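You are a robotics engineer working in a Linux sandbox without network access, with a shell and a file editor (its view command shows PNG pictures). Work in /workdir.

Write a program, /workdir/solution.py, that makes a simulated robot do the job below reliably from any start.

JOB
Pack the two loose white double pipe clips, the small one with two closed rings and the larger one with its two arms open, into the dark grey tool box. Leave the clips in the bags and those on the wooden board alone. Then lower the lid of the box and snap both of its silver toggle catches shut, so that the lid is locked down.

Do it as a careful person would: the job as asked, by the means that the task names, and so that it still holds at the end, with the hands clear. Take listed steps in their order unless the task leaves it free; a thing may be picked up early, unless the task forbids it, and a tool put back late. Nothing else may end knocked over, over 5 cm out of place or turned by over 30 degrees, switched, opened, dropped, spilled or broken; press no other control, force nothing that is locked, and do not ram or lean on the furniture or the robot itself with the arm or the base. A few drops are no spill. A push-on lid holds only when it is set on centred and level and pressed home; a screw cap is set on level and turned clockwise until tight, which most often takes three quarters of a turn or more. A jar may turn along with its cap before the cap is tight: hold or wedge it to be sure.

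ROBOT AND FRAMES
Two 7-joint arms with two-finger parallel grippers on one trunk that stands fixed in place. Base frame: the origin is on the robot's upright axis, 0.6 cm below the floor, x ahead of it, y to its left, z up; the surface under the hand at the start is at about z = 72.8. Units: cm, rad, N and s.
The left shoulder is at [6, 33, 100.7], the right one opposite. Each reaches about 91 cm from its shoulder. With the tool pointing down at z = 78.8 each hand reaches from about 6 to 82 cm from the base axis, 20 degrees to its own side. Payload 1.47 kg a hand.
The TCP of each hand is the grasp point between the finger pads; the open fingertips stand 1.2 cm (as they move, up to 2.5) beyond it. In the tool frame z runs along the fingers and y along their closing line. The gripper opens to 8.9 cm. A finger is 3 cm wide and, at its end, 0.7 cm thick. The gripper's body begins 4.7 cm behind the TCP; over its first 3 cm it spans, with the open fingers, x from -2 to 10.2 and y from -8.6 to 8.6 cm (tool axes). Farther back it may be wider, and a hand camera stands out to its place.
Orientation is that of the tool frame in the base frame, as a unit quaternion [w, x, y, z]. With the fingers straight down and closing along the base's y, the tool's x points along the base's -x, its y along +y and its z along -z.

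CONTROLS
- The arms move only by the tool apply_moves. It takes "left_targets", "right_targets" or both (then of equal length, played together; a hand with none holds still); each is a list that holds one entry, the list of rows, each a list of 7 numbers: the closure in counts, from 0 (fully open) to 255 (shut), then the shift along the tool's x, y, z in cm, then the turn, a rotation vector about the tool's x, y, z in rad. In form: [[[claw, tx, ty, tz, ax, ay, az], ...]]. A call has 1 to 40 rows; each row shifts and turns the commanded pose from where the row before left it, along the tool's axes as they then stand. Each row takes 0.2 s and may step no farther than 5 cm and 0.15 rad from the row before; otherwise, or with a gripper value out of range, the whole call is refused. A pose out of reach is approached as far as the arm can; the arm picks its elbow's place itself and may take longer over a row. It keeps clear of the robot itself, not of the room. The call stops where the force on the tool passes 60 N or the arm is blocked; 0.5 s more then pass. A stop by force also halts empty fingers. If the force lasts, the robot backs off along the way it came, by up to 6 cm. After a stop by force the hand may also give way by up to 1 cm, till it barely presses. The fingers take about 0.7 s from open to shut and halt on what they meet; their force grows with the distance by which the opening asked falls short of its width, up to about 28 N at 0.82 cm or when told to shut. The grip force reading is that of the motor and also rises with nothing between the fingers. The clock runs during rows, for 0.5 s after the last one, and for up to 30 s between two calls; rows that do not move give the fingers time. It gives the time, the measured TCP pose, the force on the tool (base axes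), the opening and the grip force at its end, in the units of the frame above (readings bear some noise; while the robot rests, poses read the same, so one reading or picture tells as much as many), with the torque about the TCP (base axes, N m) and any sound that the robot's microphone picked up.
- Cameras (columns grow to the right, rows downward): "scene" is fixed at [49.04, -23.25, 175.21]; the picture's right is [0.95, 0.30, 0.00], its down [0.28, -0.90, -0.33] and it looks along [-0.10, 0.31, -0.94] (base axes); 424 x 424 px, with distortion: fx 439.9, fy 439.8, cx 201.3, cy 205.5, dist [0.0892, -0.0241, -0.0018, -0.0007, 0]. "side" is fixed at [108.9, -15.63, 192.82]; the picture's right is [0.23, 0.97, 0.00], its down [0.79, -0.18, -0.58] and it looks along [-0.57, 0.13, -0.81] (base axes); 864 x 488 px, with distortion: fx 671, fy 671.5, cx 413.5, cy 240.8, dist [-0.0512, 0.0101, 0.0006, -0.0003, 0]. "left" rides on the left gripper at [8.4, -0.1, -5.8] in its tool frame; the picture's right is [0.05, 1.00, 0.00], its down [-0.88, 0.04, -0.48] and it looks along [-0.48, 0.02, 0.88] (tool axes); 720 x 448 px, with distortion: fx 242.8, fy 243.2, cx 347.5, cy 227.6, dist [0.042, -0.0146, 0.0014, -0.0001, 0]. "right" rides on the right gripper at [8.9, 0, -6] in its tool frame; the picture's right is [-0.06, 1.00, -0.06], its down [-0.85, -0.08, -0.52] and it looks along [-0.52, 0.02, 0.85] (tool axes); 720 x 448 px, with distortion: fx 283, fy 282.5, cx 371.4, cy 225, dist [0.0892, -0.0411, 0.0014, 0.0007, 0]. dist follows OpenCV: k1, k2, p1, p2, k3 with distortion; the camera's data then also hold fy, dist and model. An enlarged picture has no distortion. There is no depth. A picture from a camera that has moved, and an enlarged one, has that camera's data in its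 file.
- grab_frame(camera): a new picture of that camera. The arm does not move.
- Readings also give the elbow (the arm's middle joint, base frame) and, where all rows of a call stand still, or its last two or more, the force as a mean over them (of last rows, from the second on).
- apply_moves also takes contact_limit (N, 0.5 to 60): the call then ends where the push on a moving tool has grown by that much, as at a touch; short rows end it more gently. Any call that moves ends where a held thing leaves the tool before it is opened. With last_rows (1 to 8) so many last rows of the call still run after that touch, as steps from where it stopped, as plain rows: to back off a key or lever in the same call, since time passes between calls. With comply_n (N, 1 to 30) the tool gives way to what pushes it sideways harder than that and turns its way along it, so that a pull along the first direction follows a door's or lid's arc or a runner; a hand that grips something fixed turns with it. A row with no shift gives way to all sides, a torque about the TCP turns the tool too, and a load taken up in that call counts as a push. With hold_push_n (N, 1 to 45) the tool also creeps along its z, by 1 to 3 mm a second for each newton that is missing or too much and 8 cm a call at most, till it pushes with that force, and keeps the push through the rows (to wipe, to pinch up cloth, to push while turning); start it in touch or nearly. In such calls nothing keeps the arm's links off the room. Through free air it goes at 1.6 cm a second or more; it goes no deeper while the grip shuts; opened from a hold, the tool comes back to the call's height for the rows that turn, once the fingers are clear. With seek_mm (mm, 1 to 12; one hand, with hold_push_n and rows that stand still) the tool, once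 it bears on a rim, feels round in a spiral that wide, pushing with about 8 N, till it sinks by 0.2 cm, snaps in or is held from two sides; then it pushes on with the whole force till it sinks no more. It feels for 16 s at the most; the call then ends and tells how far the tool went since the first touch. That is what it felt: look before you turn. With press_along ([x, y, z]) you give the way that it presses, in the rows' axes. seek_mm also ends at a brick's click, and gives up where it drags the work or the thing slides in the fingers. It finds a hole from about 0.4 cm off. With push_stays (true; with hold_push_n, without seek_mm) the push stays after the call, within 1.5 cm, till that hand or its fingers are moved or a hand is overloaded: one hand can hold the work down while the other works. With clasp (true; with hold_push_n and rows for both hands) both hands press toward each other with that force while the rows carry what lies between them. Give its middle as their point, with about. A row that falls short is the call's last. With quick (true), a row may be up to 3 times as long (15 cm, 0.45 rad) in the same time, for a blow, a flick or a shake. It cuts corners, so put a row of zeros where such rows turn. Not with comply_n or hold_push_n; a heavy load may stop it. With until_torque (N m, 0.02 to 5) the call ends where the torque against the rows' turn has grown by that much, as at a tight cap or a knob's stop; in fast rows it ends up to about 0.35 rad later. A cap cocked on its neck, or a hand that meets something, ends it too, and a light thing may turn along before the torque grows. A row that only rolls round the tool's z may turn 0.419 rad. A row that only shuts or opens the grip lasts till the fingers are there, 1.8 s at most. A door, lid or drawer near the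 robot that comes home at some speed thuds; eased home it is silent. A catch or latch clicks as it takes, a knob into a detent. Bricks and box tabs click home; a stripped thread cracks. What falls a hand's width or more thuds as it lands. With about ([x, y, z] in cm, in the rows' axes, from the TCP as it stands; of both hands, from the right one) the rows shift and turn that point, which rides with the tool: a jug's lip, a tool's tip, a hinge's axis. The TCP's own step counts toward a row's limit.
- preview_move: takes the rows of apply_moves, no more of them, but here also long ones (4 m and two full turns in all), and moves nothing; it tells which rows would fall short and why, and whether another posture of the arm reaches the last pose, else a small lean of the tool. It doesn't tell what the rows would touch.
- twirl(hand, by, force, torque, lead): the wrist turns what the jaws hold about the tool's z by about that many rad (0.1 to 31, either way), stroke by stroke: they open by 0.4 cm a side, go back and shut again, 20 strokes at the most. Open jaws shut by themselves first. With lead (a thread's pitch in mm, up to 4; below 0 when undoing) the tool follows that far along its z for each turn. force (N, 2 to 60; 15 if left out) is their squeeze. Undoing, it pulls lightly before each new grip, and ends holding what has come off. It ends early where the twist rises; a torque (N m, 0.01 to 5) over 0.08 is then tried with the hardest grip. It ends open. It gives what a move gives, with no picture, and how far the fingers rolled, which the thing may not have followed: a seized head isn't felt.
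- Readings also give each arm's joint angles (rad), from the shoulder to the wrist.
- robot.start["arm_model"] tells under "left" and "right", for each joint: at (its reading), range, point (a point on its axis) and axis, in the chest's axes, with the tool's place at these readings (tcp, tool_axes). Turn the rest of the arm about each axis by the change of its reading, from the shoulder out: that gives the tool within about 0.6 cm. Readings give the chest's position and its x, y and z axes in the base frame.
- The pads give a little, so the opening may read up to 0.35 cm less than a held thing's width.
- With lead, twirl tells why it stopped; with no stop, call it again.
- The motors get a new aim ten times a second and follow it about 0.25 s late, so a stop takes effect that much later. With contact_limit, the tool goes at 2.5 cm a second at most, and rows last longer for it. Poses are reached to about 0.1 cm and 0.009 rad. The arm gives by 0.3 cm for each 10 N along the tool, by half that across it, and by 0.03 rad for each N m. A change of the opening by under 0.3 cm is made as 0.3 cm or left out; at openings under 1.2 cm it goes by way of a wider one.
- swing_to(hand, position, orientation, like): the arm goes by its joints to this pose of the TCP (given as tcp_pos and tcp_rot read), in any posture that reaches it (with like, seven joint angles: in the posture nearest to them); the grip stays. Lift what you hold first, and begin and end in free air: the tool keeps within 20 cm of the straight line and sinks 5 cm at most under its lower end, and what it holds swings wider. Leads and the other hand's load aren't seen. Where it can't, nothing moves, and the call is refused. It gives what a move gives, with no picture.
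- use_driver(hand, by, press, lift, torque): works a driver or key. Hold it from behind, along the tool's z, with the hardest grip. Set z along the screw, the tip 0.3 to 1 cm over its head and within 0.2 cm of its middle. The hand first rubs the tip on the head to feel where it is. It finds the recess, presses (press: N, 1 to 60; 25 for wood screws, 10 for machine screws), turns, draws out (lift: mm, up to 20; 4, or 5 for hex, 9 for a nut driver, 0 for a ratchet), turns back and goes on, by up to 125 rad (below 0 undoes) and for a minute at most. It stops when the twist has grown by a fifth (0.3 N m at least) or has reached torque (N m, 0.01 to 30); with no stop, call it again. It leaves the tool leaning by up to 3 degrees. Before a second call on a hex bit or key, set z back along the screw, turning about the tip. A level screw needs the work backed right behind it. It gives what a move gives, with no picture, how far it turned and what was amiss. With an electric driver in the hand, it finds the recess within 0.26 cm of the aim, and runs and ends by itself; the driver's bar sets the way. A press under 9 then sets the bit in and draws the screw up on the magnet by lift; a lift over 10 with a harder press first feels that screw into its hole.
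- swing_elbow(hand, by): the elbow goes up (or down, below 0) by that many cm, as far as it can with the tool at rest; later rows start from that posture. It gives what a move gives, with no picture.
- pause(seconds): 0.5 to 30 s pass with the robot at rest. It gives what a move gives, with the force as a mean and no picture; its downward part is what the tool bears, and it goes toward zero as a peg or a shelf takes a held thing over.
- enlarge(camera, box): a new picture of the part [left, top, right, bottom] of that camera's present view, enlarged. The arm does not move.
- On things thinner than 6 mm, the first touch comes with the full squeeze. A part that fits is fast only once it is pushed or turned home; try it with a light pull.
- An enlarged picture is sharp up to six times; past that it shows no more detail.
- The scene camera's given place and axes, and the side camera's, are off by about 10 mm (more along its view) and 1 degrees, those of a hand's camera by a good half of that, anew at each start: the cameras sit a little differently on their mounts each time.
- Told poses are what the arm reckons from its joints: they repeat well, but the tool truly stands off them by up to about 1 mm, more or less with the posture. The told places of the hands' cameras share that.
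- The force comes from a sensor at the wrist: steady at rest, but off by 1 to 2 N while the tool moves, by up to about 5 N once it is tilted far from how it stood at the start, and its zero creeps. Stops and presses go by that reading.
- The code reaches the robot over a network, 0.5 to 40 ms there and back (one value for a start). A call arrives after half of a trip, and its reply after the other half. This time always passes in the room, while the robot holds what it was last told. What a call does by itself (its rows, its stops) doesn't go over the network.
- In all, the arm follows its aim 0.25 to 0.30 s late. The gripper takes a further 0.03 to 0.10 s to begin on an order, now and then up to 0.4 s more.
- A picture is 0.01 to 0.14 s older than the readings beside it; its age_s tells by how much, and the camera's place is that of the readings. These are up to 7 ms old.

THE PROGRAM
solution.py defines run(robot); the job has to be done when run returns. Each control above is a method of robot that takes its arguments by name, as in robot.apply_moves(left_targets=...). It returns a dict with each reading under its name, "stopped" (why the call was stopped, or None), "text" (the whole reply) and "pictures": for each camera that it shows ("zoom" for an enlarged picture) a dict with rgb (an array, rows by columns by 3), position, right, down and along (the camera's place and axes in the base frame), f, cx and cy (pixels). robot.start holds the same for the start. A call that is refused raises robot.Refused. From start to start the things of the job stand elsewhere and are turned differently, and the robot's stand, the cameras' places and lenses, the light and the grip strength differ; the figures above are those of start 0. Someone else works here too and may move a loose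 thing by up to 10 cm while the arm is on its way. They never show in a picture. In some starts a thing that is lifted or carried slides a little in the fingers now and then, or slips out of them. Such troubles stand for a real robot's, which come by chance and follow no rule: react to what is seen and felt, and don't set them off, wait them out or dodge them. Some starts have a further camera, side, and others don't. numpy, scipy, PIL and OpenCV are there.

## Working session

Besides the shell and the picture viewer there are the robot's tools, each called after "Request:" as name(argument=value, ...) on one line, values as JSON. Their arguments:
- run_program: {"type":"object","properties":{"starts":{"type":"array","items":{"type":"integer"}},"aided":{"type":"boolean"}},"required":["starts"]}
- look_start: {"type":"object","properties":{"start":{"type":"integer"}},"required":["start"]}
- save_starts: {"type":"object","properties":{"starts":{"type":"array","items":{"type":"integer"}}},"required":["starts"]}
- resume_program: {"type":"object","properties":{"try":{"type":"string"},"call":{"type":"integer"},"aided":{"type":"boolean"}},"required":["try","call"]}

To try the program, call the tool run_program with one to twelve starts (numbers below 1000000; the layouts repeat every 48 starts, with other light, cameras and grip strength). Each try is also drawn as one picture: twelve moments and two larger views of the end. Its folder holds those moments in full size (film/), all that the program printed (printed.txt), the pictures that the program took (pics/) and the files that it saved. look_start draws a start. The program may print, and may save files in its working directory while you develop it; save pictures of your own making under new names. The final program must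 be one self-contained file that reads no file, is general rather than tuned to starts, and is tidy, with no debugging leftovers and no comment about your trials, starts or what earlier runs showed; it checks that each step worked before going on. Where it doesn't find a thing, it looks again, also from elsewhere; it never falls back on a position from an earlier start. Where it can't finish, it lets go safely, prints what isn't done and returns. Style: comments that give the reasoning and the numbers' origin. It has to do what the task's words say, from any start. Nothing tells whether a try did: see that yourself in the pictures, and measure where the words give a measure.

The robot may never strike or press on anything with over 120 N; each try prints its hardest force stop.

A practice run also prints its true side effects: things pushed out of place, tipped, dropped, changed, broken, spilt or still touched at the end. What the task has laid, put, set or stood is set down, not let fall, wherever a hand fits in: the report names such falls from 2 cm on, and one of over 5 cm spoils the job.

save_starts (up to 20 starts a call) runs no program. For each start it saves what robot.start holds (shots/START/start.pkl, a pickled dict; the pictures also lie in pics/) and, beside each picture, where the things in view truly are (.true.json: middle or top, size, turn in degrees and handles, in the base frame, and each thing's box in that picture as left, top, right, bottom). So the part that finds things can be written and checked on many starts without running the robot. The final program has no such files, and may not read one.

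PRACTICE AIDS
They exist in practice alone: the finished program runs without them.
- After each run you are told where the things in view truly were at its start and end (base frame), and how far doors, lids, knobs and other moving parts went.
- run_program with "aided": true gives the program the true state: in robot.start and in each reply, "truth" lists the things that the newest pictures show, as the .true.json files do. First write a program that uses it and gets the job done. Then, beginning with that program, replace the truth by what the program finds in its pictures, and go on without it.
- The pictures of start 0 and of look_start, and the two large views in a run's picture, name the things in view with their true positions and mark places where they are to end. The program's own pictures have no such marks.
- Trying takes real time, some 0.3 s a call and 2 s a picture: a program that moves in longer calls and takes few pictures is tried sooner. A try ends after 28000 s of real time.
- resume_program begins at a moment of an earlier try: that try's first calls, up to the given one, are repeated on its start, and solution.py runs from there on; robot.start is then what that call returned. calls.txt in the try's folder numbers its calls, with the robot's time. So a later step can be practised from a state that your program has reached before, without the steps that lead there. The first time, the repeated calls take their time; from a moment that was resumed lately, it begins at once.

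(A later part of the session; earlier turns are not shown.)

```bash
cd /workdir && cat src/40_clips.py src/50_holds.py
```

```text
# --------------------------------------------------------------------------- the clips
# Outlines traced from close pictures, in hundredths of the clip's length, about the middle of the grip.
# "half" is mirrored to the other side; "lengths" spans the sizes in cm, with a margin.
CLIPS = {
    "small": dict(half=[(0, -22), (51, -22), (51, -13), (45, 10), (50, 12), (48, 17), (41, 19), (30, 23), (20, 20),
                        (14, 11), (13, 0), (6, -10), (0, -10)],
                  pockets=[[(9, -18), (45, -18), (43, -4), (30, -8), (17, -3), (9, -12)]],
                  holes=[(30, 7, 11)], arms=[], lengths=(5.3, 7.4)),
    "large": dict(half=[(0, -21), (50, -21), (50, -11), (45, 16), (40, 17), (39, 0), (30, -9), (20, -9), (10, 2),
                        (12, 20), (7, 20), (5, 3), (0, 3)],
                  pockets=[], holes=[], lengths=(5.7, 7.9),
                  arms=[[(-43, 17), (-51, 25), (-54, 35), (-53, 44), (-48, 51)],
                        [(42, 17), (46, 25), (46, 35), (41, 45), (33, 50)]]),
}
CLIP_THICKNESS = 0.23    # of the length
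CLIP_WIDTH = 0.43


def silhouette(kind, attitude):
    """A clip as seen from above, 100 pixels long and with a rim of background, and the pixel of its middle."""
    shape, middle = CLIPS[kind], np.array([70, 70])
    image = np.zeros((141, 141), np.float32)
    if attitude == "upright":
        image[59:82, 20:121] = 1
    else:
        cv2.fillPoly(image, [shape["half"] + middle], 1)
        for pocket in shape["pockets"]:
            cv2.fillPoly(image, [pocket + middle], 0.65)
        for x, y, radius in shape["holes"]:
            cv2.circle(image, (x, y) + middle, radius, 0, -1)
        image = np.maximum(image, image[:, ::-1])
        for arm in shape["arms"]:
            cv2.polylines(image, [arm * np.array((-1 if attitude == "flipped" else 1, 1)) + middle], False, 1, 5)
    x, y, width, height = cv2.boundingRect(np.uint8(image > 0))
    return image[y - 11:y + height + 11, x - 11:x + width + 11], middle - (x - 11, y - 11)


class Clip:
    """A sighting of a clip. Its axes: along its length, and across, from its foot to its rings or arms."""

    def __init__(self, kind, attitude, middle, yaw, length, likeness, contrast):
        self.kind, self.attitude, self.middle, self.length = kind, attitude, middle, length
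        self.along, self.across = heading(yaw), heading(yaw + np.pi / 2)
        self.likeness, self.contrast = likeness, contrast
        # Loose clips lie on dark wood. Film or the pale board behind a clip makes its ground over half as light.
        self.score = likeness * np.interp(contrast, [0.45, 0.65], [0.5, 1])


def match_clips(view, kind, around, radius, fine, attitudes=("flat", "flipped")):
    """The best places for a clip within the radius around a point of the surface that it lies on, best first."""
    cell, step, sizes = (0.1, 5, 7) if fine else (0.25, 10, 3)
    grid = around + level_grid((-radius - 5, radius + 5), (-radius - 5, radius + 5), 1.3, cell)
    rgb, seen = view.colours(grid)
    white, size, found = rgb.min(axis=2).astype(np.float32), len(grid), []    # wood has next to no blue
    patterns = []
    for attitude, length in itertools.product(attitudes, np.linspace(*CLIPS[kind]["lengths"], 2 * sizes + 1)[1::2]):
        if attitude != "flipped" or CLIPS[kind]["arms"]:
            (image, middle), scale = silhouette(kind, attitude), length / 100 / cell
            image = cv2.resize(image, None, fx=scale, fy=scale, interpolation=cv2.INTER_AREA)
            patterns.append((attitude, length, image, (middle + 0.5) * scale - 0.5))
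    for degrees in range(0, 360, step):
        spin = cv2.getRotationMatrix2D((size / 2, size / 2), degrees, 1)
        spun = cv2.warpAffine(white, spin, (size, size))
        for attitude, length, image, middle in patterns:
            _, likeness, _, (x, y) = cv2.minMaxLoc(cv2.matchTemplate(spun, image, cv2.TM_CCOEFF_NORMED))
            patch = spun[y:y + image.shape[0], x:x + image.shape[1]]
            contrast = 1 - (np.median(patch[image < 0.1]) + 1) / (np.median(patch[image > 0.8]) + 1)
            place = grid[0, 0, :2] + cell * cv2.invertAffineTransform(spin) @ (*(middle + (x, y)), 1)
            found.append(Clip(kind, attitude, np.r_[place, around[2]], np.radians(degrees), length, likeness, contrast))
    return best_apart(found)


def best_apart(clips):
    kept = []
    for clip in sorted(clips, key=lambda clip: -clip.score):
        if all(np.linalg.norm(clip.middle - other.middle) > 4 for other in kept):
            kept.append(clip)
    return kept


def free_ground(view, clip):
    """A function that gives, for points, how far they are from anything else that lies on the table near the clip."""
    cell = 0.2
    grid = clip.middle + level_grid((-14, 14), (-14, 14), 1.0, cell)
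    rgb, seen = view.colours(grid)
    red, blue = (cv2.blur(rgb[..., channel].astype(np.float32), (3, 3)) for channel in (0, 2))
    wood = seen & (blue < 0.62 * red)
    # The pale floor beyond the table's edge is no obstacle: it lies outside the hull of the wood.
    table = np.zeros(wood.shape, np.uint8)
    if wood.any():
        cv2.fillConvexPoly(table, cv2.convexHull(cv2.findNonZero(np.uint8(wood))), 1)
    along, across = ((grid - clip.middle) @ axis / clip.length for axis in (clip.along, clip.across))
    itself = (np.abs(along) < 0.66) & (across > -0.32) & (across < (0.62 if CLIPS[clip.kind]["arms"] else 0.33))
    things = seen & ~wood & (blue > 70) & ~itself & (cv2.erode(table, np.ones((5, 5))) > 0)
    things = cv2.morphologyEx(np.uint8(things), cv2.MORPH_OPEN, np.ones((3, 3)))
    distance = np.minimum(cell * cv2.distanceTransform(1 - things, cv2.DIST_L2, 5), 20)

    def gap(points):
        columns, rows = np.clip(np.rint((points[:, :2] - grid[0, 0, :2]) / cell).astype(int), 0, len(grid) - 1).T
        return distance[rows, columns]

    return gap


# --------------------------------------------------------------------------- ways to take hold
CLUTTER_HEIGHT = 6.0    # the tallest fittings and bags on the table


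def slab(top):
    """The table, or the table with what is on it, up to this height; it begins ahead of the robot's plate."""
    return block(np.zeros(3), np.eye(3), (25, 150), (-150, 150), (0, top))


def fingertips_on(point, axes, opening):
    """The pose that has the fingertips round the point, with their lowest corner at the point's level."""
    dip = 1.5 * abs(axes[2, 0]) + (opening / 2 + 0.7) * abs(axes[2, 1])
    return point + UP * dip - axes[:, 2] * fingertip(opening), axes


class Grasp:
    """A way to take a clip: across its middle, which needs least room, or else by the two ends of its foot."""

    def __init__(self, clip, endwise, facing, roll, pitch):
        upright = clip.attitude == "upright"
        self.width = clip.length * (1.02 if endwise else CLIP_THICKNESS if upright else CLIP_WIDTH)
        self.opening = min(self.width + 1.8, FULL_OPENING)
        self.cost = endwise + 4 * abs(roll) + 12 * pitch ** 2
        axes = frame(-UP, facing * (clip.across if endwise else clip.along)) @ turn((roll, 0, 0)) @ turn((0, pitch, 0))
        point = clip.middle - (endwise and not upright) * 0.14 * clip.length * clip.across
        self.touching = fingertips_on(point, axes, self.opening)
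        self.holding = shifted(fingertips_on(point, axes, self.width), 0.25 * UP)
        self.offset = self.holding[0] - clip.middle


def grasps(clip, ground, blocks):
    """The grasps that keep off the box, best first: little lean, and room beside the neighbouring things."""
    rated = []
    for endwise, facing, pitch in itertools.product((False, True), (1, -1), (0, 0.13, -0.13, 0.26, -0.26, 0.39, -0.39)):
        for roll in (0,) if endwise else (0, 0.16, -0.16):    # with more, the upper finger would pass over the clip
            grasp = Grasp(clip, endwise, facing, roll, pitch)
            balls = np.vstack(hand_balls(grasp.touching, grasp.opening))
            low = balls[balls[:, 2] - balls[:, 3] < clip.middle[2] + CLUTTER_HEIGHT - 1]
            room, ground_room = gap_to_blocks(balls, blocks), (ground(low) - low[:, 3]).min()
            if room > 0.6:
                rated.append((grasp.cost - 0.5 * min(room, 1.5) - 5 * min(ground_room, 0.6), grasp))
    return [grasp for _, grasp in sorted(rated, key=lambda pair: pair[0])]


def set_downs(grasp, box, taken, shoulder):
    """Spots on the box's floor with the pose that lays the held clip there, best first.

    Best is level, with room for the hand between the walls, clear of the spots taken, and near the arm.
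    """
    blocks, rated = box.blocks(hollow=True), []
    spots = [box.at(along * (box.length / 2 - 5.5), back * (box.half_width - 6), box.floor - box.table)
             for along in np.linspace(-1, 1, 13) for back in np.linspace(-1, 1, 5)]
    # At 0.34 rad one end of the clip lands first, and its middle has about 1 cm left to settle.
    tilts = [np.zeros(3)] + [size * axis for size in (0.17, -0.17, 0.34, -0.34) for axis in (box.along, box.back)]
    square = bearing(box.along) - bearing(grasp.holding[1][:, 0])
    for tilt, yaw in itertools.product(tilts, np.arange(12) * np.pi / 6):
        rotation = turn(tilt) @ turn(UP * (square + yaw))
        pose = rotation @ grasp.offset + UP * 3.5 * np.linalg.norm(tilt), rotation @ grasp.holding[1]
        balls = np.vstack(hand_balls(pose, grasp.opening))
        for spot in spots:
            stretch = np.linalg.norm(backed(pose, WRIST_TO_TCP)[0] + spot - shoulder)
            room = gap_to_blocks(balls + (*spot, 0), blocks) if stretch < WRIST_REACH else 0
            if room > 0.7:
                crowding = sum(max(0, 10 - np.linalg.norm(spot - other)) for other in taken)
                cost = 6 * np.linalg.norm(tilt) - min(room, 2.0) + crowding + 0.02 * stretch
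                rated.append((cost, spot, shifted(pose, spot)))
    return [entry[1:] for entry in sorted(rated, key=lambda entry: entry[0])]


def lid_legs(box, stations):
    """Legs through (lid angle, pose, opening) stations, with the lid standing at each one's angle."""
    fixed = [slab(box.table + CLUTTER_HEIGHT), box.lever_block(-1), box.lever_block(1)]
    return [Leg(line(before, pose, step=2.0), opening, fixed, 0.4, [box.body_block(), *box.with_lid(angle).lid_blocks()])
            for (_, before, _), (angle, pose, opening) in zip(stations, stations[1:])]


def arc(start, end):
    """Angles from start to end in steps of up to 4 degrees."""
    return np.linspace(start, end, int(abs(start - end) / np.radians(4)) + 2)


class LidHold:
    """A planned hold on the lid: the pose to begin from, and legs to reach in, to swing the lid and to let go."""

    def __init__(self, box, reach, swing, release, width):
        self.begin, self.opening, self.width = reach[1], reach[2], width
        self.end = release[-1][0]
        self.reach = lid_legs(box, [reach, (*swing[0][:2], self.opening)])
        self.swing = lid_legs(box, swing)
        self.release = lid_legs(box, swing[-1:] + release)
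        self.legs = self.reach + self.swing + self.release


def lid_clamp(box, side, slant, facing):
    """Clamp the lid's whole height at one end and bring it down. Pushed or held loosely, it would drag the box.

    The lower finger ends up between lid and box. It then tips into a ramp, 0.3 cm clear of the box's
    rim, and draws back so that the lid slides down it; drawn out level, it would take the box along.
    """
    out, top = np.array([side, 0.0, 0.0]), np.array([0.0, 0.0, 1.0])
    radius = box.lid_width - 4.5    # clear of the rounded corner
    fingers = turn(top * side * slant) @ -out
    axes = frame(fingers, facing * np.cross(top, fingers))

    def pose(angle, opening, depth, ramp=0.0):
        """The lower finger bears the lid's rim, with its tip this deep inside."""
        tip, lid = turn(np.cross(out, top) * ramp), box.with_lid(angle).lid_axes
        place = (side * 0.495 * box.length, radius, 0) + tip @ (top * opening / 2 + fingers * (depth - fingertip(opening)))
        return box.hinge + lid @ place, lid @ tip @ axes

    def angle(gap):
        return gap / (radius - 2)    # the gap counts at the finger's edge nearest the hinge

    height, depth = box.lid_height, 2.5
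    stop, level = angle(1.7 + (FULL_OPENING - height) / 2), angle(1.7)
    swing = [(a, pose(a, height, depth), height) for a in arc(box.lid, stop)]
    release = [(a, pose(a, opening, depth), opening)
               for a, opening in np.linspace((stop, height), (level, FULL_OPENING), 7)[1:]]
    # The finger is 1.2 cm thick, and 0.7 cm over its last 1.3 cm.
    for gap, inside, ramp in ((1.7, 2.3, 0.15), (1.7, 2.0, 0.3), (1.7, 1.5, 0.42), (1.6, 0.9, 0.45), (1.2, 0.4, 0.45),
                              (1.1, 0, 0.45), (0.95, -0.4, 0.45), (0.8, -0.8, 0.45), (0.6, -1.6, 0.45), (0.6, -5, 0.45)):
        release.append((angle(gap), pose(angle(gap), FULL_OPENING, inside, ramp), FULL_OPENING))
    return LidHold(box, (box.lid, backed(swing[0][1], 6), FULL_OPENING), swing, release, height)


def lid_pinch(box, side, slant, facing, end):
    """Pinch the lid's thin end wall from the open side and bring the lid forward; this reaches farther than the clamp."""
    fingers = np.array([0, -np.sin(slant), np.cos(slant)])
    axes = frame(fingers, np.array([0.0, facing, 0.0]))
    place = np.array([side * 0.492 * box.length, box.lid_width - 5.0, 0]) + fingers * (2.4 - fingertip(0))
    swing = []
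    for angle in arc(box.lid, end):
        lid = box.with_lid(angle).lid_axes
        swing.append((angle, (box.hinge + lid @ place, lid @ axes), 0.7))
    release = [(end, backed(swing[-1][1], distance), 3.0) for distance in (0, 6)]
    return LidHold(box, (box.lid, backed(swing[0][1], 6), 3.0), swing, release, 0.7)


def lid_clamps(box):
    return [lid_clamp(box, side, slant, facing) for slant in (0, 0.25, 0.5, -0.25) for side in (-1, 1) for facing in (-1, 1)]


def lid_pinches(box, end):
    return [lid_pinch(box, side, slant, facing, end) for slant in (0.6, 0.4, 0.2) for side in (-1, 1) for facing in (1, -1)]


def lever_sweep(box, side, lean, sway, facing):
    """The pose to begin from, and the leg in which the shut fingers' side takes a lever's tab up along its arc."""
    fingers = turn(box.back * sway) @ (box.back * np.sin(lean) - UP * np.cos(lean))
    axes = frame(fingers, facing * box.back)
    face = facing * axes[:, 0]
    poses = []
    for angle in arc(LEVER_OPEN, 0):
        share = angle / LEVER_OPEN
        tab = box.pivot(side) + box.lever_length * box.lever(angle) + 0.8 * box.lever(angle + np.pi / 2)
        # The fingers begin well past the tab and slide up along it, so that friction helps to lift it.
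        past = 0.9 + 1.3 * share
        clear = np.interp(share, [0, 0.3, 0.8, 1], [0.3, 0, -0.2, 0.5])
        poses.append((tab + fingers * (past - fingertip(0)) - face * (1.5 + clear), axes))
    begin = shifted(poses[0], 4 * UP - 4 * box.back)
    path = line(begin, shifted(poses[0], -1.5 * box.back), *poses, step=1.5)
    return begin, Leg(path, 0, [slab(box.table + 2.5)], 0.8, [box.body_block(), *box.lid_blocks()])


def lever_sweeps(box, side):
    """The more the fingers lean, the better they get under the lever; leaning sideways helps the reach."""
    options = itertools.product((0.7, 0.55, 0.4, 0.25, 0.12, 0), (0, 0.3, -0.3, 0.55, -0.55), (1, -1))
    return [lever_sweep(box, side, *option) for option in sorted(options, key=lambda o: 0.6 * abs(o[1]) - o[0])]


def lid_presses(box, side, shoulder):
    """Ways to hold the shut lid down with the fingertips, each as the pose above it and the leg down from there.

    The best are in line with the catch: farther aside, the push on the catch spins the box about the fingers.
    """
    spots = (0.28, 0.13), (0.28, 0.02), (0.28, -0.1), (0.2, 0.15), (0.2, -0.12), (0.1, 0.15), (0.1, -0.12), (0, -0.12)
    for (along, back), lean, veer in itertools.product(spots, (0, 0.25, 0.5), (0, 0.8, -0.8)):
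        spot = box.at(side * along * box.length, back * box.length, box.height + box.lid_height)
        outward = heading(bearing(spot - shoulder) + veer)
        for roll in (0, 1.2, -1.2):
            pose = fingertips_on(spot, frame(outward * lean - UP, turn(UP * roll) @ outward), 0)
            above = shifted(pose, UP * (4 + box.lid_width * np.sin(max(box.lid, 0))))
            body, lid, *fittings = box.with_lid(0).blocks()
            yield above, Leg(line(above, pose), 0, fittings, 0.7, [body, lid])
```

```bash
cd /workdir && cat src/60_job.py
```

```text
# --------------------------------------------------------------------------- the job

class Job:
    def __init__(self, robot):
        self.robot = robot
        readings = dict(robot.start)
        self.arms = self.left, self.right = [Arm(robot, hand, readings) for hand in ("left", "right")]
        self.left.other, self.right.other = self.right, self.left
        self.cameras = {arm: Camera(robot.start["pictures"][arm.hand], arm.measured) for arm in self.arms}
        self.start_height = min(arm.pose[0][2] for arm in self.arms)
        self.parked = {}        # arm -> the pose in which it was last parked
        self.box = None
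        self.views = []         # the pictures taken before anything was touched, for the calibration
        self.table_felt = False
        self.overview = []      # the newest wide pictures of the table
        self.packed = {}        # kind of clip -> where it lies, in the box's axes
        self.on_lid = {}        # arm -> the hold that it has on the lid
        self.latched = set()    # sides

    # ---- getting about

    def obstacles(self):
        if self.box is None:
            return [slab(self.start_height - 8)]    # until the box is found, stay about as high as the hands began
        return [slab(self.box.table + CLUTTER_HEIGHT), *self.box.blocks()]

    def go(self, arm, pose, then=()):
        """Take the hand to the pose, if there is a way that also allows the legs after it."""
        path = arm.route(pose, self.obstacles(), then)
        if path:
            arm.move(path)
        return bool(path)

    def nearest_arms(self, point):
        return sorted(self.arms, key=lambda arm: np.linalg.norm(arm.chain.shoulder - point))

    def park(self, arm):
        """Take the hand up and out to its own side, from where its camera watches the box."""
        if arm in self.parked and arm.is_at(self.parked[arm], 1.0):
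            return
        foot = arm.chain.shoulder * (1, 1, 0)
        eyes = [foot + 36 * heading(angle * np.sign(foot[1])) + UP * (self.box.table + height)
                for height in (52, 62) for angle in (0.45, 0.15, 0.8)]
        if not self.aim(arm, eyes, self.box.at(0, 0, self.box.height)):
            raise Setback(f"the {arm.hand} hand found no way back")
        arm.raise_elbow(self.obstacles())
        self.parked[arm] = arm.pose

    # ---- looking

    def aim(self, arm, eyes, target):
        """Take the hand's camera to the first of the places that it can reach, turned to the target."""
        camera = self.cameras[arm]
        for eye, roll in itertools.product(eyes, (0, 0.8, -0.8, 1.6, -1.6)):
            axes = frame(target - eye, heading(bearing(eye - arm.chain.shoulder) + roll)) @ camera.sight.T
            if self.go(arm, (eye - axes @ camera.offset, axes)):
                return True
        return False

    def picture(self, arm, target=None, radius=None):
        """The hand camera's whole view, or the part of it within the radius around the target."""
        camera = self.cameras[arm]
        corners = np.array([(0, 0), camera.size])
        if target is not None:
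            p, R = arm.measured
            x, y, depth = (R.T @ (target - p) - camera.offset) @ camera.axes
            half = min(camera.f * radius / depth, camera.size[1] / 2)
            middle = np.clip(camera.centre + camera.f * np.array([x, y]) / depth, half, camera.size - half)
            corners = np.array([middle - half, middle + half])
        reply = self.robot.enlarge(camera=arm.hand, box=corners.astype(int).ravel().tolist())
        view = View(reply["pictures"]["zoom"], camera, np.vstack([*hand_balls(arm.measured, arm.opening), arm.other.balls()]))
        if not self.table_felt and len(self.views) < 12:
            self.views.append(view)
        return view

    def look_down(self, target, height, radius=None):
        """A picture from as straight above the target as an arm can manage, or None."""
        for arm in self.nearest_arms(target):
            self.park(arm.other)
            homeward = unit((arm.chain.shoulder - target) * (1, 1, 0))
            eyes = [target + UP * (height + higher) + homeward * nearer for nearer in (0, 6, 14) for higher in (0, 8, 20)]
            if self.aim(arm, eyes, target):
                return self.picture(arm, target if radius else None, radius)
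        return None

    def survey(self):
        """Picture the table from several places; from these learn the cameras' errors, the table and the box."""
        for arm in self.arms:
            self.picture(arm)
            arm.raise_elbow(self.obstacles())
        # (hand, camera's place, where it looks): the tours cover what the two arms can reach.
        tours = ([(self.left, (45, 38), (55, 22)), (self.right, (48, -3), (55, 5)),
                  (self.right, (45, -38), (55, -18)), (self.left, (52, 12), (54, 8))],
                 [(self.left, (60, 45), (60, 35)), (self.right, (62, -15), (60, -5)),
                  (self.right, (35, -30), (55, -10)), (self.left, (35, 20), (55, 15))])
        for tour in tours:
            for arm, eye, target in tour:
                if self.aim(arm, [np.r_[eye, self.start_height + 8]], np.r_[target, self.start_height - 45]):
                    self.picture(arm)
            table = calibrate(self.views)
            box, support = find_open_box(self.views, table) if table else (None, 0)
            if support > (BOX_LIKELY if tour is tours[-1] else BOX_CERTAIN):
                self.box, self.overview = box, list(self.views)
                return
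        raise Setback("the tool box was not found")

    def learn_table(self, height):
        """A fingertip has felt the table: redo the calibration and the box with that height."""
        self.table_felt = True
        calibrate(self.views, height)
        box, support = fit_box(Box(self.box.values, height), self.views, (1, 1, 0.05, 1, 1, 0.05), (1.0, 0.6, 0.6))
        self.box = box if support > BOX_LIKELY else Box(self.box.values, height)

    def inspect_box(self):
        """Find the box and its lid's angle anew with both cameras; if need be, from further places too."""
        views = []
        for ahead, aside, height in ((12, 24, 54), (22, 30, 48), (0, 22, 62)):
            for arm in self.arms:
                eye = self.box.at(0, -ahead, height) + (0, aside * np.sign(arm.chain.shoulder[1]), 0)
                home = np.r_[40, arm.chain.shoulder[1], eye[2]]
                eyes = [eye + (home - eye) * share for share in (0, 0.3, 0.6, 1)]
                if not self.aim(arm, eyes[:2], self.box.at(0, 0, self.box.height)):
                    self.park(arm.other)
                    self.aim(arm, eyes, self.box.at(0, 0, self.box.height))
                if arm.opening < 0.5:
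                    arm.grip(FULL_OPENING)
            views += [self.picture(arm) for arm in self.arms]
            box, support = refit_box(self.box, views, search=True)
            if support > BOX_LIKELY:
                self.box, self.overview = box, views[-2:]
                return
        raise Setback("the tool box was lost from sight")

    def box_has_stayed(self):
        """Check the box's place from where the hands are."""
        before = self.box
        box, support = refit_box(before, [self.picture(arm) for arm in self.arms], search=False)
        if support < BOX_LIKELY or np.abs(box.edges() - before.edges()).max() > 0.6:
            self.inspect_box()
        return self.box is before

    def find_clip(self, kind):
        """Check the likely places in the wide pictures from close by; failing that, scan the table part by part."""
        table, checked, best = self.box.table, [], None
        parts = [None, (52, -28), (52, 0), (45, -48), (66, -30), (52, 28), (52, 52)]
        for number, part in enumerate(parts):
            if part:
                self.overview = [view for view in [self.look_down(np.r_[part, table], 46)] if view]
            attitudes = ("flat", "flipped") if number < 2 else ("flat", "flipped", "upright")
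            hints = [hint for view in self.overview
                     for hint in match_clips(view, kind, np.r_[view.eye[:2], table], 36, False, attitudes)]
            hints = [hint for hint in best_apart(hints)
                     if hint.score > 0.62 and all(np.linalg.norm(hint.middle - place) > 3 for place in checked)]
            for hint in hints[:2]:
                place = np.r_[hint.middle[:2], self.box.floor if self.box.covers(hint.middle) else table]
                view = self.look_down(place, 28, 11)
                checked.append(hint.middle)
                if view:
                    clip = match_clips(view, kind, place, 8, True, attitudes)[0]
                    if clip.score > 0.72:    # other things reach 0.65, a clip on open ground 0.85
                        return clip, view
                    if clip.score > (best[0].score if best else 0.65):
                        best = clip, view
        if best is None:
            raise Setback(f"the {kind} clip was not found")
        return best

    # ---- the clips

    def set_down_plans(self, arm, grasp):
        """(spot, pose above the rim, leg down from there) for each way to lay the clip in the box."""
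        box = self.box
        taken = [box.foot + box.axes @ spot for spot in self.packed.values()]
        for spot, pose in set_downs(grasp, box, taken, arm.chain.shoulder)[:400]:
            above = shifted(pose, UP * (box.height + 4))
            leg = Leg(line(above, pose, step=3.0), grasp.opening, box.blocks(hollow=True), 0.6)
            if arm.chain.elbow_up(pose) is not None and arm.can_do(above, [leg]):
                yield spot, above, leg

    def approach_clip(self, clip, view):
        """Choose a hand and a grasp that also serve for the box, and hold the fingers above the clip."""
        blocks = self.box.blocks(hollow=True)
        options = grasps(clip, free_ground(view, clip), blocks)
        for arm in self.nearest_arms(clip.middle):
            self.park(arm.other)
            tried = 0
            for grasp in options:
                above = shifted(grasp.touching, UP * (self.box.height + 4))
                leg = Leg(line(above, grasp.touching, step=3.0), grasp.opening, blocks, 0.5)
                if tried < 8 and arm.can_do(above, [leg]):
                    tried += 1
                    if any(self.set_down_plans(arm, grasp)) and self.go(arm, above, [leg]):
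                        return arm, grasp
        raise Setback(f"the {clip.kind} clip is out of reach")

    def pick(self, kind):
        """Take the clip and lift it above the box's rim."""
        clip, view = self.find_clip(kind)
        arm, grasp = self.approach_clip(clip, view)
        above = arm.pose
        # A last look, from as low as the fingers leave the clip in sight: it may have been moved meanwhile.
        arm.move(line(above, shifted(grasp.touching, UP * 9)))
        again = match_clips(self.picture(arm, clip.middle, 8), kind, clip.middle, 2, True, [clip.attitude])[0]
        try:
            if again.score < 0.5 or np.linalg.norm(again.middle - clip.middle) > 0.9 or abs(again.along @ clip.across) > 0.2:
                raise Setback(f"the {kind} clip is no longer where it was")
            arm.grip(grasp.opening)
            higher = arm.feel(grasp.touching, -UP, 6.5, 1.0)
            if higher is None or higher > 1.0:
                raise Setback(f"the fingers did not come down on the table beside the {kind} clip")
            arm.move(line(arm.pose, shifted(grasp.holding, UP * higher)))
            if not self.table_felt and not self.box.covers(clip.middle):
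                self.learn_table(clip.middle[2] + higher)
            if not -1.0 < arm.grip(0) - grasp.width < 0.6:
                raise Setback(f"the {kind} clip was not gripped")
        except Setback:
            arm.grip(grasp.opening)
            arm.move(line(arm.pose, above))
            raise
        if arm.follow(line(arm.pose, above, step=2.5)) or arm.opening < 0.5:
            raise Setback(f"the {kind} clip slipped from the fingers")
        return arm, grasp

    def set_down(self, arm, grasp, kind):
        """Lay the held clip on the box's floor, let go and see that it lies there."""
        for _ in range(3):
            plan = next((plan for plan in self.set_down_plans(arm, grasp) if self.go(arm, plan[1], plan[2:])), None)
            if plan is None:
                raise Setback("the box is out of reach")
            spot, above, leg = plan
            if not self.box_has_stayed():
                continue
            higher = arm.feel(leg.path[-1], -UP, 6.5, 1.5)
            if arm.opening < 0.5:
                arm.move(line(arm.pose, above))
                raise Setback(f"the {kind} clip slipped from the fingers")
            if higher is not None and higher < 2.5:    # a clip that has slid in the fingers lands a little early
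                break
            arm.move(line(arm.pose, above))
            self.inspect_box()
        else:
            raise Setback("the box's floor was not reached")
        arm.move(line(arm.pose, shifted(arm.pose, UP * 0.1)))
        arm.grip(grasp.opening - 0.4)
        arm.move(line(arm.pose, shifted(arm.pose, UP * 2), step=0.7) + line(shifted(arm.pose, UP * 2), above))
        arm.grip(FULL_OPENING)
        clip = match_clips(self.picture(arm, spot, 9), kind, spot, 4, True, ("flat", "flipped", "upright"))[0]
        if clip.score < 0.5:
            clip = self.find_clip(kind)[0]
        if not self.box.covers(clip.middle):
            raise Setback(f"the {kind} clip is not in the box")
        self.packed[kind] = (clip.middle - self.box.foot) @ self.box.axes

    def pack(self, kind):
        try:
            self.set_down(*self.pick(kind), kind)
        except Setback:
            self.overview = []    # the clip lies elsewhere now
            raise

    # ---- the lid

    def take_lid(self, arm, holds):
        """Grip the lid by the first of the holds that the arm can get to."""
        hold = next((hold for hold in holds if self.go(arm, hold.begin, hold.legs)), None)
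        if hold is None:
            raise Setback("the lid is out of reach")
        if arm.other not in self.on_lid and not self.box_has_stayed():
            raise Setback("the box was moved")
        arm.grip(hold.opening)
        self.on_lid[arm] = hold
        arm.move([pose for leg in hold.reach for pose in leg.path], contact_limit=8)
        if abs(arm.grip(0) - hold.width) > min(0.9, 0.6 * hold.width):
            raise Setback("the lid was not gripped")

    def swing_lid(self, arm):
        hold = self.on_lid[arm]
        arm.move([pose for leg in hold.swing for pose in leg.path], contact_limit=30)
        self.box = self.box.with_lid(hold.end)

    def leave_lid(self, arm):
        legs = self.on_lid[arm].release
        arm.grip(legs[0].opening)
        arm.move([pose for leg in legs for pose in leg.path], [leg.opening for leg in legs for _ in leg.path],
                 contact_limit=20)
        del self.on_lid[arm]

    def lower_lid(self):
        def possible(arm, holds):
            return [hold for hold in holds if arm.can_do(hold.begin, hold.legs)]

        self.inspect_box()
        box = self.box
        if box.lid < 0.3:
            return
        # Where the open lid's end is too far off to clamp, one hand brings it forward and the other takes over.
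        for handover, arm in itertools.product((None, 1.15, 0.95, 1.35), self.nearest_arms(box.foot)[::-1]):
            clamps = possible(arm, lid_clamps(box.with_lid(handover or box.lid)))
            pinches = possible(arm.other, lid_pinches(box, handover)) if clamps and handover else []
            if clamps and (pinches or not handover):
                break
        else:
            raise Setback("the lid is out of reach")
        if handover:
            self.park(arm)
            self.take_lid(arm.other, pinches)
            self.swing_lid(arm.other)
            self.take_lid(arm, clamps)
            self.leave_lid(arm.other)
        else:
            self.park(arm.other)
            self.take_lid(arm, clamps)
        self.park(arm.other)
        self.swing_lid(arm)
        self.leave_lid(arm)

    # ---- the catches

    def approach_catch(self, side):
        """Bring one hand before the catch and the other above the lid. Returns the first, its leg, and the other's aim."""
        box, tried = self.box, []
        for (begin, sweep), arm in itertools.product(lever_sweeps(box, side), self.nearest_arms(box.pivot(side))):
            if tried.count(arm) < 8 and arm.can_do(begin, [sweep]):
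                tried.append(arm)
                holder, taken = arm.other, arm.swept(begin, sweep)
                presses = (press for press in lid_presses(box, side, holder.chain.shoulder)
                           if holder.can_do(press[0], press[1:], taken))
                presses = list(itertools.islice(presses, 4))
                if presses:
                    self.park(holder)
                    for hand in self.arms:
                        hand.grip(0)
                    if self.go(arm, begin, [sweep]):
                        for above, down in presses:
                            if self.go(holder, above, [down]):
                                return arm, sweep, down.path[-1]
        raise Setback("a catch is out of reach")

    def snap(self, side):
        """Hold the lid down, lift the catch's lever and push it on, a little at a time, until it clicks."""
        self.inspect_box()
        if self.box.lid > 0.3:
            raise Setback("the lid has not come down")
        arm, sweep, on_lid = self.approach_catch(side)
        holder, above = arm.other, arm.other.pose
        try:
            higher = holder.feel(on_lid, -UP, 99, 1.0, 8)
            if higher is None or higher > 0.8:
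                raise Setback("the lid does not sit on the box")
            self.box = self.box.with_lid(0)
            holder.bear_down(35)
            arm.heard = ""
            stopped = arm.follow(sweep.path, contact_limit=20)
            for _ in range(12):
                if stopped or "click" in arm.heard or -arm.force @ self.box.back > 30:
                    break
                stopped = arm.follow(line(arm.pose, shifted(arm.pose, 0.12 * self.box.back)))
            arm.move(line(arm.pose, shifted(arm.pose, 2 * UP - 4 * self.box.back)))
        finally:
            holder.move(line(holder.pose, above))
        if "click" not in arm.heard:
            raise Setback("a catch did not click")
        self.latched.add(side)

    # ---- the whole

    def let_go(self):
        while self.on_lid:
            arm, hold = self.on_lid.popitem()
            arm.grip(hold.opening)
            arm.follow(line(arm.pose, backed(arm.pose, 6), step=1.0))
        for arm in self.arms:
            if arm.opening < 0.5:
                arm.grip(FULL_OPENING)

    def attempt(self, tries, step, *arguments):
        for left in reversed(range(tries)):
            try:
                return step(*arguments)
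            except (Setback, self.robot.Refused) as trouble:
                if not left:
                    raise
                print(f"Trying again: {trouble}.")
                self.let_go()

    def do(self):
        self.survey()
        for kind in ("small", "large"):
            self.attempt(6, self.pack, kind)
        self.attempt(3, self.lower_lid)
        for side in (1, -1):
            self.attempt(3, self.snap, side)
        for arm in self.arms:
            self.park(arm)


def run(robot):
    job = Job(robot)
    try:
        job.do()
        print("Done.")
    except (Setback, robot.Refused) as trouble:
        print(f"Not finished: {trouble}.")
```

```bash
cd /workdir && cat dev/build.py dev/w_log.py dev/e_plan.py dev/why.py dev/fake.py dev/data.py dev/ov.py
```

```text
import glob,types,sys
def source(extra=()):
    return ''.join(open(f).read() for f in sorted(glob.glob('/workdir/src/*.py'))+list(extra))
def module():
    open('/tmp/sol.py','w').write(source()); sys.path.insert(0,'/tmp'); import sol; return sol
if __name__=='__main__':
    open('/workdir/solution.py','w').write(source(sys.argv[1:]))


# ======================= development wrapper (not part of the final program)
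import pickle,time as _time,inspect as _inspect,traceback as _tb
_f=open('log.txt','w'); _D=[]
def log(*a): print(*a,file=_f,flush=True)
np.set_printoptions(precision=2,suppress=True,linewidth=220)
class _Proxy:
    def __init__(s,r): s.r=r; s.start=r.start; s.Refused=r.Refused; s.n=0; s.T={}; s.tr(r.start,False)
    def tr(s,rep,show=True):
        o=[]
        for t in rep.get('truth') or []:
            k={'small double pipe clip':'S','large double pipe clip':'L','tool box':'B','tool box lid':'lid','left tool box catch':'cl','right tool box catch':'cr'}.get(t['name'])
            if not k: continue
            v=t.get('now') if k in('lid','cl','cr') else (tuple(t.get('top',t.get('centre'))[:2 if k=='B' else 3]),t.get('yaw'),t.get('tilt') or 0)
            if s.T.get(k)!=v: s.T[k]=v; o.append(f'{k}={v}'.replace('(','').replace(')','').replace(' ',''))
        return ' '.join(o)
    def __getattr__(s,name):
        def call(**kw):
            s.n+=1; who='/'.join([f.function for f in _inspect.stack(0)[1:8] if f.function not in('follow','move','go','attempt','do','run','_run','w','<genexpr>','<module>')][:3][::-1])
            try: r=getattr(s.r,name)(**kw)
            except s.r.Refused as e: log(s.n,who,'REFUSED',e); raise
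            h=next((h for h in('left','right') if h+'_targets' in kw),kw.get('hand'))
            if h: log(s.n,f"t{r['time']:.0f}",who,h[0].upper(),len(kw.get(h+'_targets',[[]])[0]),np.array(r[h+'_tcp_pos']),'F',np.round(r[h+'_force'],1),'op',r[h+'_opening'],('STOP:'+r['stopped'].split(': ',1)[-1][:32]) if r['stopped'] else '',('HEARD:'+str(r['heard'])) if r.get('heard') else '',s.tr(r))
            else: log(s.n,who,kw.get('camera'),s.tr(r))
            return r
        return call
def _wrap(owner,name,fmt):
    g=globals() if owner is None else None; f=g[name] if g else getattr(owner,name)
    def w(*a,**k):
        t=_time.process_time(); r=f(*a,**k); m=fmt(r,*a,**k)
        if m is not None: log('   >',name,m,f'({_time.process_time()-t:.1f}s)')
        return r
    if g: g[name]=w
    else: setattr(owner,name,w)
_bx=lambda r,*a,**k:f'{r[0].values*[1,1,57.3,1,1,57.3]} z{r[0].table:.2f} sup {r[1]:.2f}'
_wrap(None,'find_open_box',_bx); _wrap(None,'refit_box',_bx); _wrap(None,'calibrate',lambda r,*a:str(r))
_wrap(None,'match_clips',lambda r,v,k,c,rad,fine,*a:f'{k} {r[0].attitude} {r[0].middle} yaw {np.degrees(bearing(r[0].along)):.0f} len {r[0].length:.1f} like {r[0].likeness:.2f} con {r[0].contrast:.2f}' if fine else None)
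_wrap(Arm,'feel',lambda r,*a,**k:str(r and round(r,2)))
_wrap(Job,'learn_table',lambda r,j,h:_bx((j.box,0)))
_wrap(Job,'approach_clip',lambda r,*a:f'w {r[1].width:.2f} cost {r[1].cost:.2f} z {r[1].holding[1][:,2]} x {r[1].holding[1][:,0]}')
_wrap(Job,'approach_catch',lambda r,j,*a:f'z {r[0].pose[1][:,2]@j.box.axes} holder {(r[2][0]-j.box.foot)@j.box.axes/j.box.length} z {r[2][1][:,2]@j.box.axes}')
def _keep(r,j,arm,*a):
    _D.append(dict(n=j.robot.n,hand=arm.hand,rgb=cv2.imencode('.png',r.rgb)[1],free=np.packbits(r.free),f=r.f,centre=r.centre,told=r.told,error=r.camera.error.copy(),T=dict(j.robot.T),box=j.box and (j.box.values,j.box.table),who=[f.function for f in _inspect.stack(0)[2:7]]))
_wrap(Job,'picture',_keep)
_run=run; _print=print
def print(*a,**k):
    _print(*a,**k)
    if 'file' not in k: _print('## ',*a,file=_f,flush=True)
def run(robot):
    p=_Proxy(robot); log(p.T)
    try: _run(p)
    except Exception: log(_tb.format_exc()); raise
    finally: log('END',p.T,f'cpu {_time.process_time():.0f}'); pickle.dump(_D,open('views.pkl','wb'))
"""Planner only: perception and touch are stubbed by the truth."""
import sys,time,os; os.environ['OMP_NUM_THREADS']='1'; os.environ['OPENBLAS_NUM_THREADS']='1'; sys.path.insert(0,'/workdir/dev')
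import numpy as np, build; S=build.module(); from fake import Fake; from ov import truebox; from summ import truth
np.set_printoptions(precision=2,suppress=True,linewidth=200)
class Any(float):
    def __sub__(s,o): return 0.
_grip=S.Arm.grip
def grip(a,o): _grip(a,max(o,getattr(a,'w',0))); return Any()
S.Arm.grip=grip
def feel(a,pose,*k): a.move(S.line(a.pose,pose)); return 0.
S.Arm.feel=feel
for nm in ('lid_clamp','lid_pinch'):
    def mk(f,nm):
        def g(b,*a): h=f(b,*a); h.tag=nm[4:]+str(tuple(round(float(x),2) for x in a)).replace(' ',''); return h
        return g
    setattr(S,nm,mk(getattr(S,nm),nm))
def one(s,seed=None):
    r=Fake(S,s); tb=truebox(s); T=truth(s); rng=np.random.default_rng(seed); out=[]; d=np.zeros(3)
    if seed is not None: d[:2]=rng.uniform(-4,4,2); tb[:2]+=d[:2]; tb[3]+=rng.uniform(-.2,.2)+(np.pi if '-r' in sys.argv else 0)
    class J(S.Job):
        def picture(j,*a): return None
        def survey(j):
            j.aim(j.right,[np.r_[45,-38,j.start_height+8]],np.r_[55,-18,j.start_height-45]); j.aim(j.left,[np.r_[52,12,j.start_height+8]],np.r_[54,8,j.start_height-45])
            j.box=S.Box([*tb[[0,1,3,4,5]],S.LID_OPEN],tb[2]); j.table_felt=True
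        def find_clip(j,k,*a):
            t=T[k+' double pipe clip']; p=np.r_[t['centre'][:2],tb[2]]+d
            while S.gap_to_blocks(np.array([[*p+S.UP,0]]),[j.box.body_block()])<4.5: p[1]-=.2
            j.c=S.Clip(k,'flat',p,np.radians(t['yaw']) if seed is None else rng.uniform(0,6.3),t['size'][0],1,1); j.look_down(p,28,11); S.match_clips=lambda v,k,c,*a:[S.Clip(k,'flat',c,S.bearing(j.c.along),6,1,1)]; return j.c,None
        def approach_clip(j,*a):
            arm,g=super().approach_clip(*a); arm.w=g.width; out.append(f'{arm.hand[0]}{g.cost:.1f}'); return arm,g
        def pack(j,k):
            super().pack(k); j.left.w=j.right.w=0
            if len(j.packed)==2: out.append('d%.0f'%np.linalg.norm(np.subtract(*j.packed.values())))
        def go(j,arm,pose,then=()):
            ok=super().go(arm,pose,then); h=sys._getframe(1).f_locals.get('hold')
            if ok and h: out.append(arm.hand[0]+'-'+h.tag)
            return ok
        def approach_catch(j,side,*a):
            r=arm,leg,p=super().approach_catch(side,*a); z=leg.path[-1][1][:,2]@j.box.axes; h=(S.backed(p,-2.5)[0]-j.box.foot)@j.box.axes/j.box.length; out.append(f'{arm.hand[0]}({z[1]:.1f},{z[0]:.1f})h{abs(h[0]):.2f},{h[1]:.1f},{np.arccos(-p[1][2,2]*.99999):.1f}'); return r
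        def attempt(j,n,step,*a):
            try: step(*a)
            except S.Setback as e:
                out.append('!!'+str(e)); j.left.w=j.right.w=0
                if 'lid' in step.__name__: j.box=j.box.with_lid(0)
    S.refit_box=lambda b,v,search:(b,1.); S.free_ground=lambda v,c:(lambda p:np.full(len(p),9.))
    rd=r.rd; r.rd=lambda:dict(rd(),heard='click')
    t=time.time(); j=J(r)
    try: j.do()
    except S.Setback as e: out.append('!!!'+str(e))
    return f'{s} {tb[:2].round()} {np.degrees(tb[3]):.0f} '+' '.join(out)+f' T{r.t:.0f} cpu{time.time()-t:.0f}'
def job(a): return one(*a)
if __name__=='__main__':
    from multiprocessing import Pool
    L=[int(x) for x in sys.argv[1:] if x.isdigit()] or list(range(36))+[1000]
    seed=next((int(x[2:]) for x in sys.argv if x.startswith('-s')),None)
    with Pool(2) as p:
        for o in p.imap(job,[(s,None if seed is None else seed*2000+s) for s in L]):
            if '-q' not in sys.argv or '!!' in o: print(o,flush=True)
import sys; sys.path.insert(0,'/workdir/dev')
import numpy as np, build; S=build.module(); from fake import Fake; from ov import truebox
np.set_printoptions(precision=2,suppress=True,linewidth=200)
def setup(s):
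    j=S.Job(Fake(S,s)); tb=truebox(s); j.box=S.Box([*tb[[0,1,3,4,5]],S.LID_OPEN],tb[2]); return j
def why(arm,begin,legs):
    q=arm.chain.elbow_up(begin); d=np.linalg.norm(S.backed(legs[0].path[-1],24.7)[0]-arm.chain.shoulder)
    if q is None: return f'{d:.0f}:ik'
    for i,leg in enumerate(legs):
        for p in leg.path:
            b,q=q,arm.chain.track(q,p)
            if q is None: return f'{d:.0f}:reach{i}'
            if np.abs(q-b).max()>.5: return f'{d:.0f}:leap{i}'
            if arm.chain.slack(q)<0: return f'{d:.0f}:J{np.minimum(q-arm.chain.low,arm.chain.high-q).argmin()+1}@{i}'
            r=arm.room(q,p,leg,arm.other.balls()[:3])
            if r<leg.margin: return f'{d:.0f}:room{r:.1f}@{i}'
    return f'{d:.0f}:ok'
if __name__=='__main__':
  for s in (16,21,22,27,29,30,35):
    j=setup(s)
    for arm,side in ((j.left,1),(j.right,-1)):
        print(s,arm.hand[0],'pinch',*[why(arm,h.begin,h.legs) for h in [S.lid_pinch(j.box,side,sl,1,1.15) for sl in (.8,.6,.4,.2)]],'| clamp',*[why(arm,h.begin,h.legs) for h in [S.lid_clamp(j.box.with_lid(a),side,sl,side) for a,sl in ((1.83,0),(1.83,-.25),(1.15,0),(1.15,.5),(.95,0),(.95,.5))]])
"""Kinematic stand-in for the robot, to try the planner offline."""
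import pickle,numpy as np,json,glob
from scipy.spatial.transform import Rotation as Rot
class Fake:
    class Refused(Exception): pass
    def __init__(s,S,n):
        s.S=S; s.start=pickle.load(open(f'/workdir/shots/{n}/start.pkl','rb'))
        T={}
        for f in glob.glob(f'/workdir/shots/{n}/pics/*.true.json'):
            for t in json.load(open(f))['things']: T[t['name']]=t
        s.start['truth']=list(T.values())
        s.ch={h:S.Chain(s.start,h) for h in ('left','right')}; s.q={h:c.zero.copy() for h,c in s.ch.items()}
        s.cmd={h:c.forward(s.q[h])[0] for h,c in s.ch.items()}; s.op={h:8.9 for h in s.ch}; s.t=0; s.calls=0; s.width=0
    def rd(s):
        r=dict(stopped=None,text='',time=round(s.t,1)); s.calls+=1
        for h,c in s.ch.items():
            p,R=c.forward(s.q[h])[0]
            r.update({h+'_tcp_pos':p,h+'_tcp_rot':Rot.from_matrix(R).as_quat(scalar_first=True),h+'_joint angles':s.q[h],h+'_opening':s.op[h],h+'_force':[0,0,0]})
        return r
    def apply_moves(s,left_targets=None,right_targets=None,**kw):
        for h,t in (('left',left_targets),('right',right_targets)):
            if not t: continue
            assert 1<=len(t[0])<=40
            for row in t[0]:
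                assert np.linalg.norm(row[1:4])<=5 and np.linalg.norm(row[4:])<=.15,row
                p,R=s.cmd[h]; s.cmd[h]=(p+R@row[1:4],R@s.S.turn(row[4:])); q=s.ch[h].track(s.q[h],s.cmd[h]); assert q is not None
                s.q[h]=q; s.op[h]=8.9*(1-row[0]/255); s.t+=.2
        s.t+=.5
        return s.rd()
    def swing_elbow(s,hand,by):
        s.q[hand]=s.ch[hand].elbow_up(s.cmd[hand]); return s.rd()
    def enlarge(s,camera,box): return dict(pictures=dict(zoom=None))
import pickle,glob,numpy as np
def load(s,run='009'):
    return pickle.load(open(f'/workdir/runs/{run}_start{s}/data.pkl','rb'))
STARTS=[0,1,3,4,6,7,21,25,27,34,35,82]
class R0:
    def __init__(s,start): s.start=start
def views(S,s,run='009'):
    D=load(s,run); st=D['start']; rd=dict(st)
    A={h:S.Arm(R0(st),h,rd) for h in ('left','right')}
    C={h:S.Camera(st['pictures'][h],A[h].measured) for h in A}
    V=[]
    for d in D['data']:
        if d['cam'] not in A: continue
        rd.update(d['rd']); a=A[d['cam']]; o=A['left' if d['cam']=='right' else 'right']
        v=S.View(d['pic'],C[d['cam']],np.vstack([*S.hand_balls(a.measured,a.opening),o.balls()])); v.tag=d['tag']; V.append(v)
    return V,C,{t['name']:t for t in st['truth']}
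def cviews(S,s,n=9,touch=True):
    V,C,T=views(S,s); z,e=pickle.load(open('/workdir/dev/cal.pkl','rb'))[s,n,touch]
    for h in C: C[h].error=e[h]
    for v in V: v.place(v.camera.error)
    return V,z,T
import json,cv2,numpy as np,sys
sys.path.insert(0,'/workdir/dev')
from mont import mont
from summ import truth
UP=np.array([0,0,1.])
def truebox(s):
    T=truth(s%48 if not __import__('os').path.exists(f'/workdir/shots/{s}') else s)
    l=T['tool box lid'];lc=np.array(T['left tool box catch']['pivot']);rc=np.array(T['right tool box catch']['pivot'])
    a=lc-rc; D=np.linalg.norm(a); a/=D; b=np.cross(a,UP)
    b2=(np.array(l['pivot'])-(lc+rc)/2)*[1,1,0]; W=np.linalg.norm(b2); b=b+b2/W; b/=np.linalg.norm(b)
    B=T['tool box']; c=np.array(B.get('top',B.get('centre'))); z0=T['small double pipe clip']['foot_top_z'][0]
    L=B['size'][0]*(1.068 if 'top' in B else 1)
    return np.array([c[0],c[1],z0,np.arctan2(b[1],b[0]),L,l['pivot'][2]-z0])
def rect(f,o,e1,e2,r1,r2,S=22):
    c=json.load(open(f+'.json')); im=cv2.imread(f+'.png')
    X,Z=np.meshgrid(np.arange(r1[0],r1[1],1/S),np.arange(r2[1],r2[0],-1/S)); P=o+X[...,None]*e1+Z[...,None]*e2-c['position']
    u=c['cx']+c['f']*(P@c['right'])/(P@c['along']); v=c['cy']+c['f']*(P@c['down'])/(P@c['along'])
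    o=cv2.remap(im,u.astype('f4'),v.astype('f4'),cv2.INTER_CUBIC); o=(255*(o/255)**.7).astype('u1'); g=o.copy()
    for x in range(r1[0],r1[1]):
        cv2.line(g,((x-r1[0])*S,0),((x-r1[0])*S,9999),(0,255,255) if x==0 else (255,128,0),1)
    for z in range(r2[0],r2[1]):
        cv2.line(g,(0,(r2[1]-z)*S),(9999,(r2[1]-z)*S),(0,255,255) if z==0 else (255,128,0),1)
    o=cv2.addWeighted(o,.7,g,.3,0)
    for x in range(r1[0],r1[1],2): cv2.putText(o,str(x),((x-r1[0])*S,12),0,.4,(0,0,255),1)
    for z in range(r2[0],r2[1],2): cv2.putText(o,str(z),(0,(r2[1]-z)*S),0,.4,(0,0,255),1)
    return o
if __name__=='__main__':
    x,y,z,psi,L,H=truebox(0); print(L,H)
    b=np.array([np.cos(psi),np.sin(psi),0]);a=np.cross(UP,b);c=np.array([x,y,z]); pv=c+b*.265*L+UP*H
    th=np.radians(105); er=-b*np.cos(th)+UP*np.sin(th); en=b*np.sin(th)+UP*np.cos(th)
    d='runs/003_start0/pics/'
    mont([rect(d+'014_zoom',pv+er*.525*L,a,en,(-24,24),(-4,12),30),rect(d+'013_zoom',pv,a,er,(-24,24),(-2,25),30)],1,'/tmp/a.png')
    cp=c-b*.266*L+UP*.792*H-a*.28*L
    mont([rect(d+'010_zoom',cp-a*1.9,-b,UP,(-4,8),(-6,5),50),rect(d+'006_zoom',cp-a*1.9,-b,UP,(-4,8),(-6,5),50),rect(d+'006_zoom',cp+.4*UP,-b,a,(-4,8),(-6,5),50),rect(d+'006_zoom',cp,a,UP,(-6,6),(-6,5),50)],2,'/tmp/b.png')
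```

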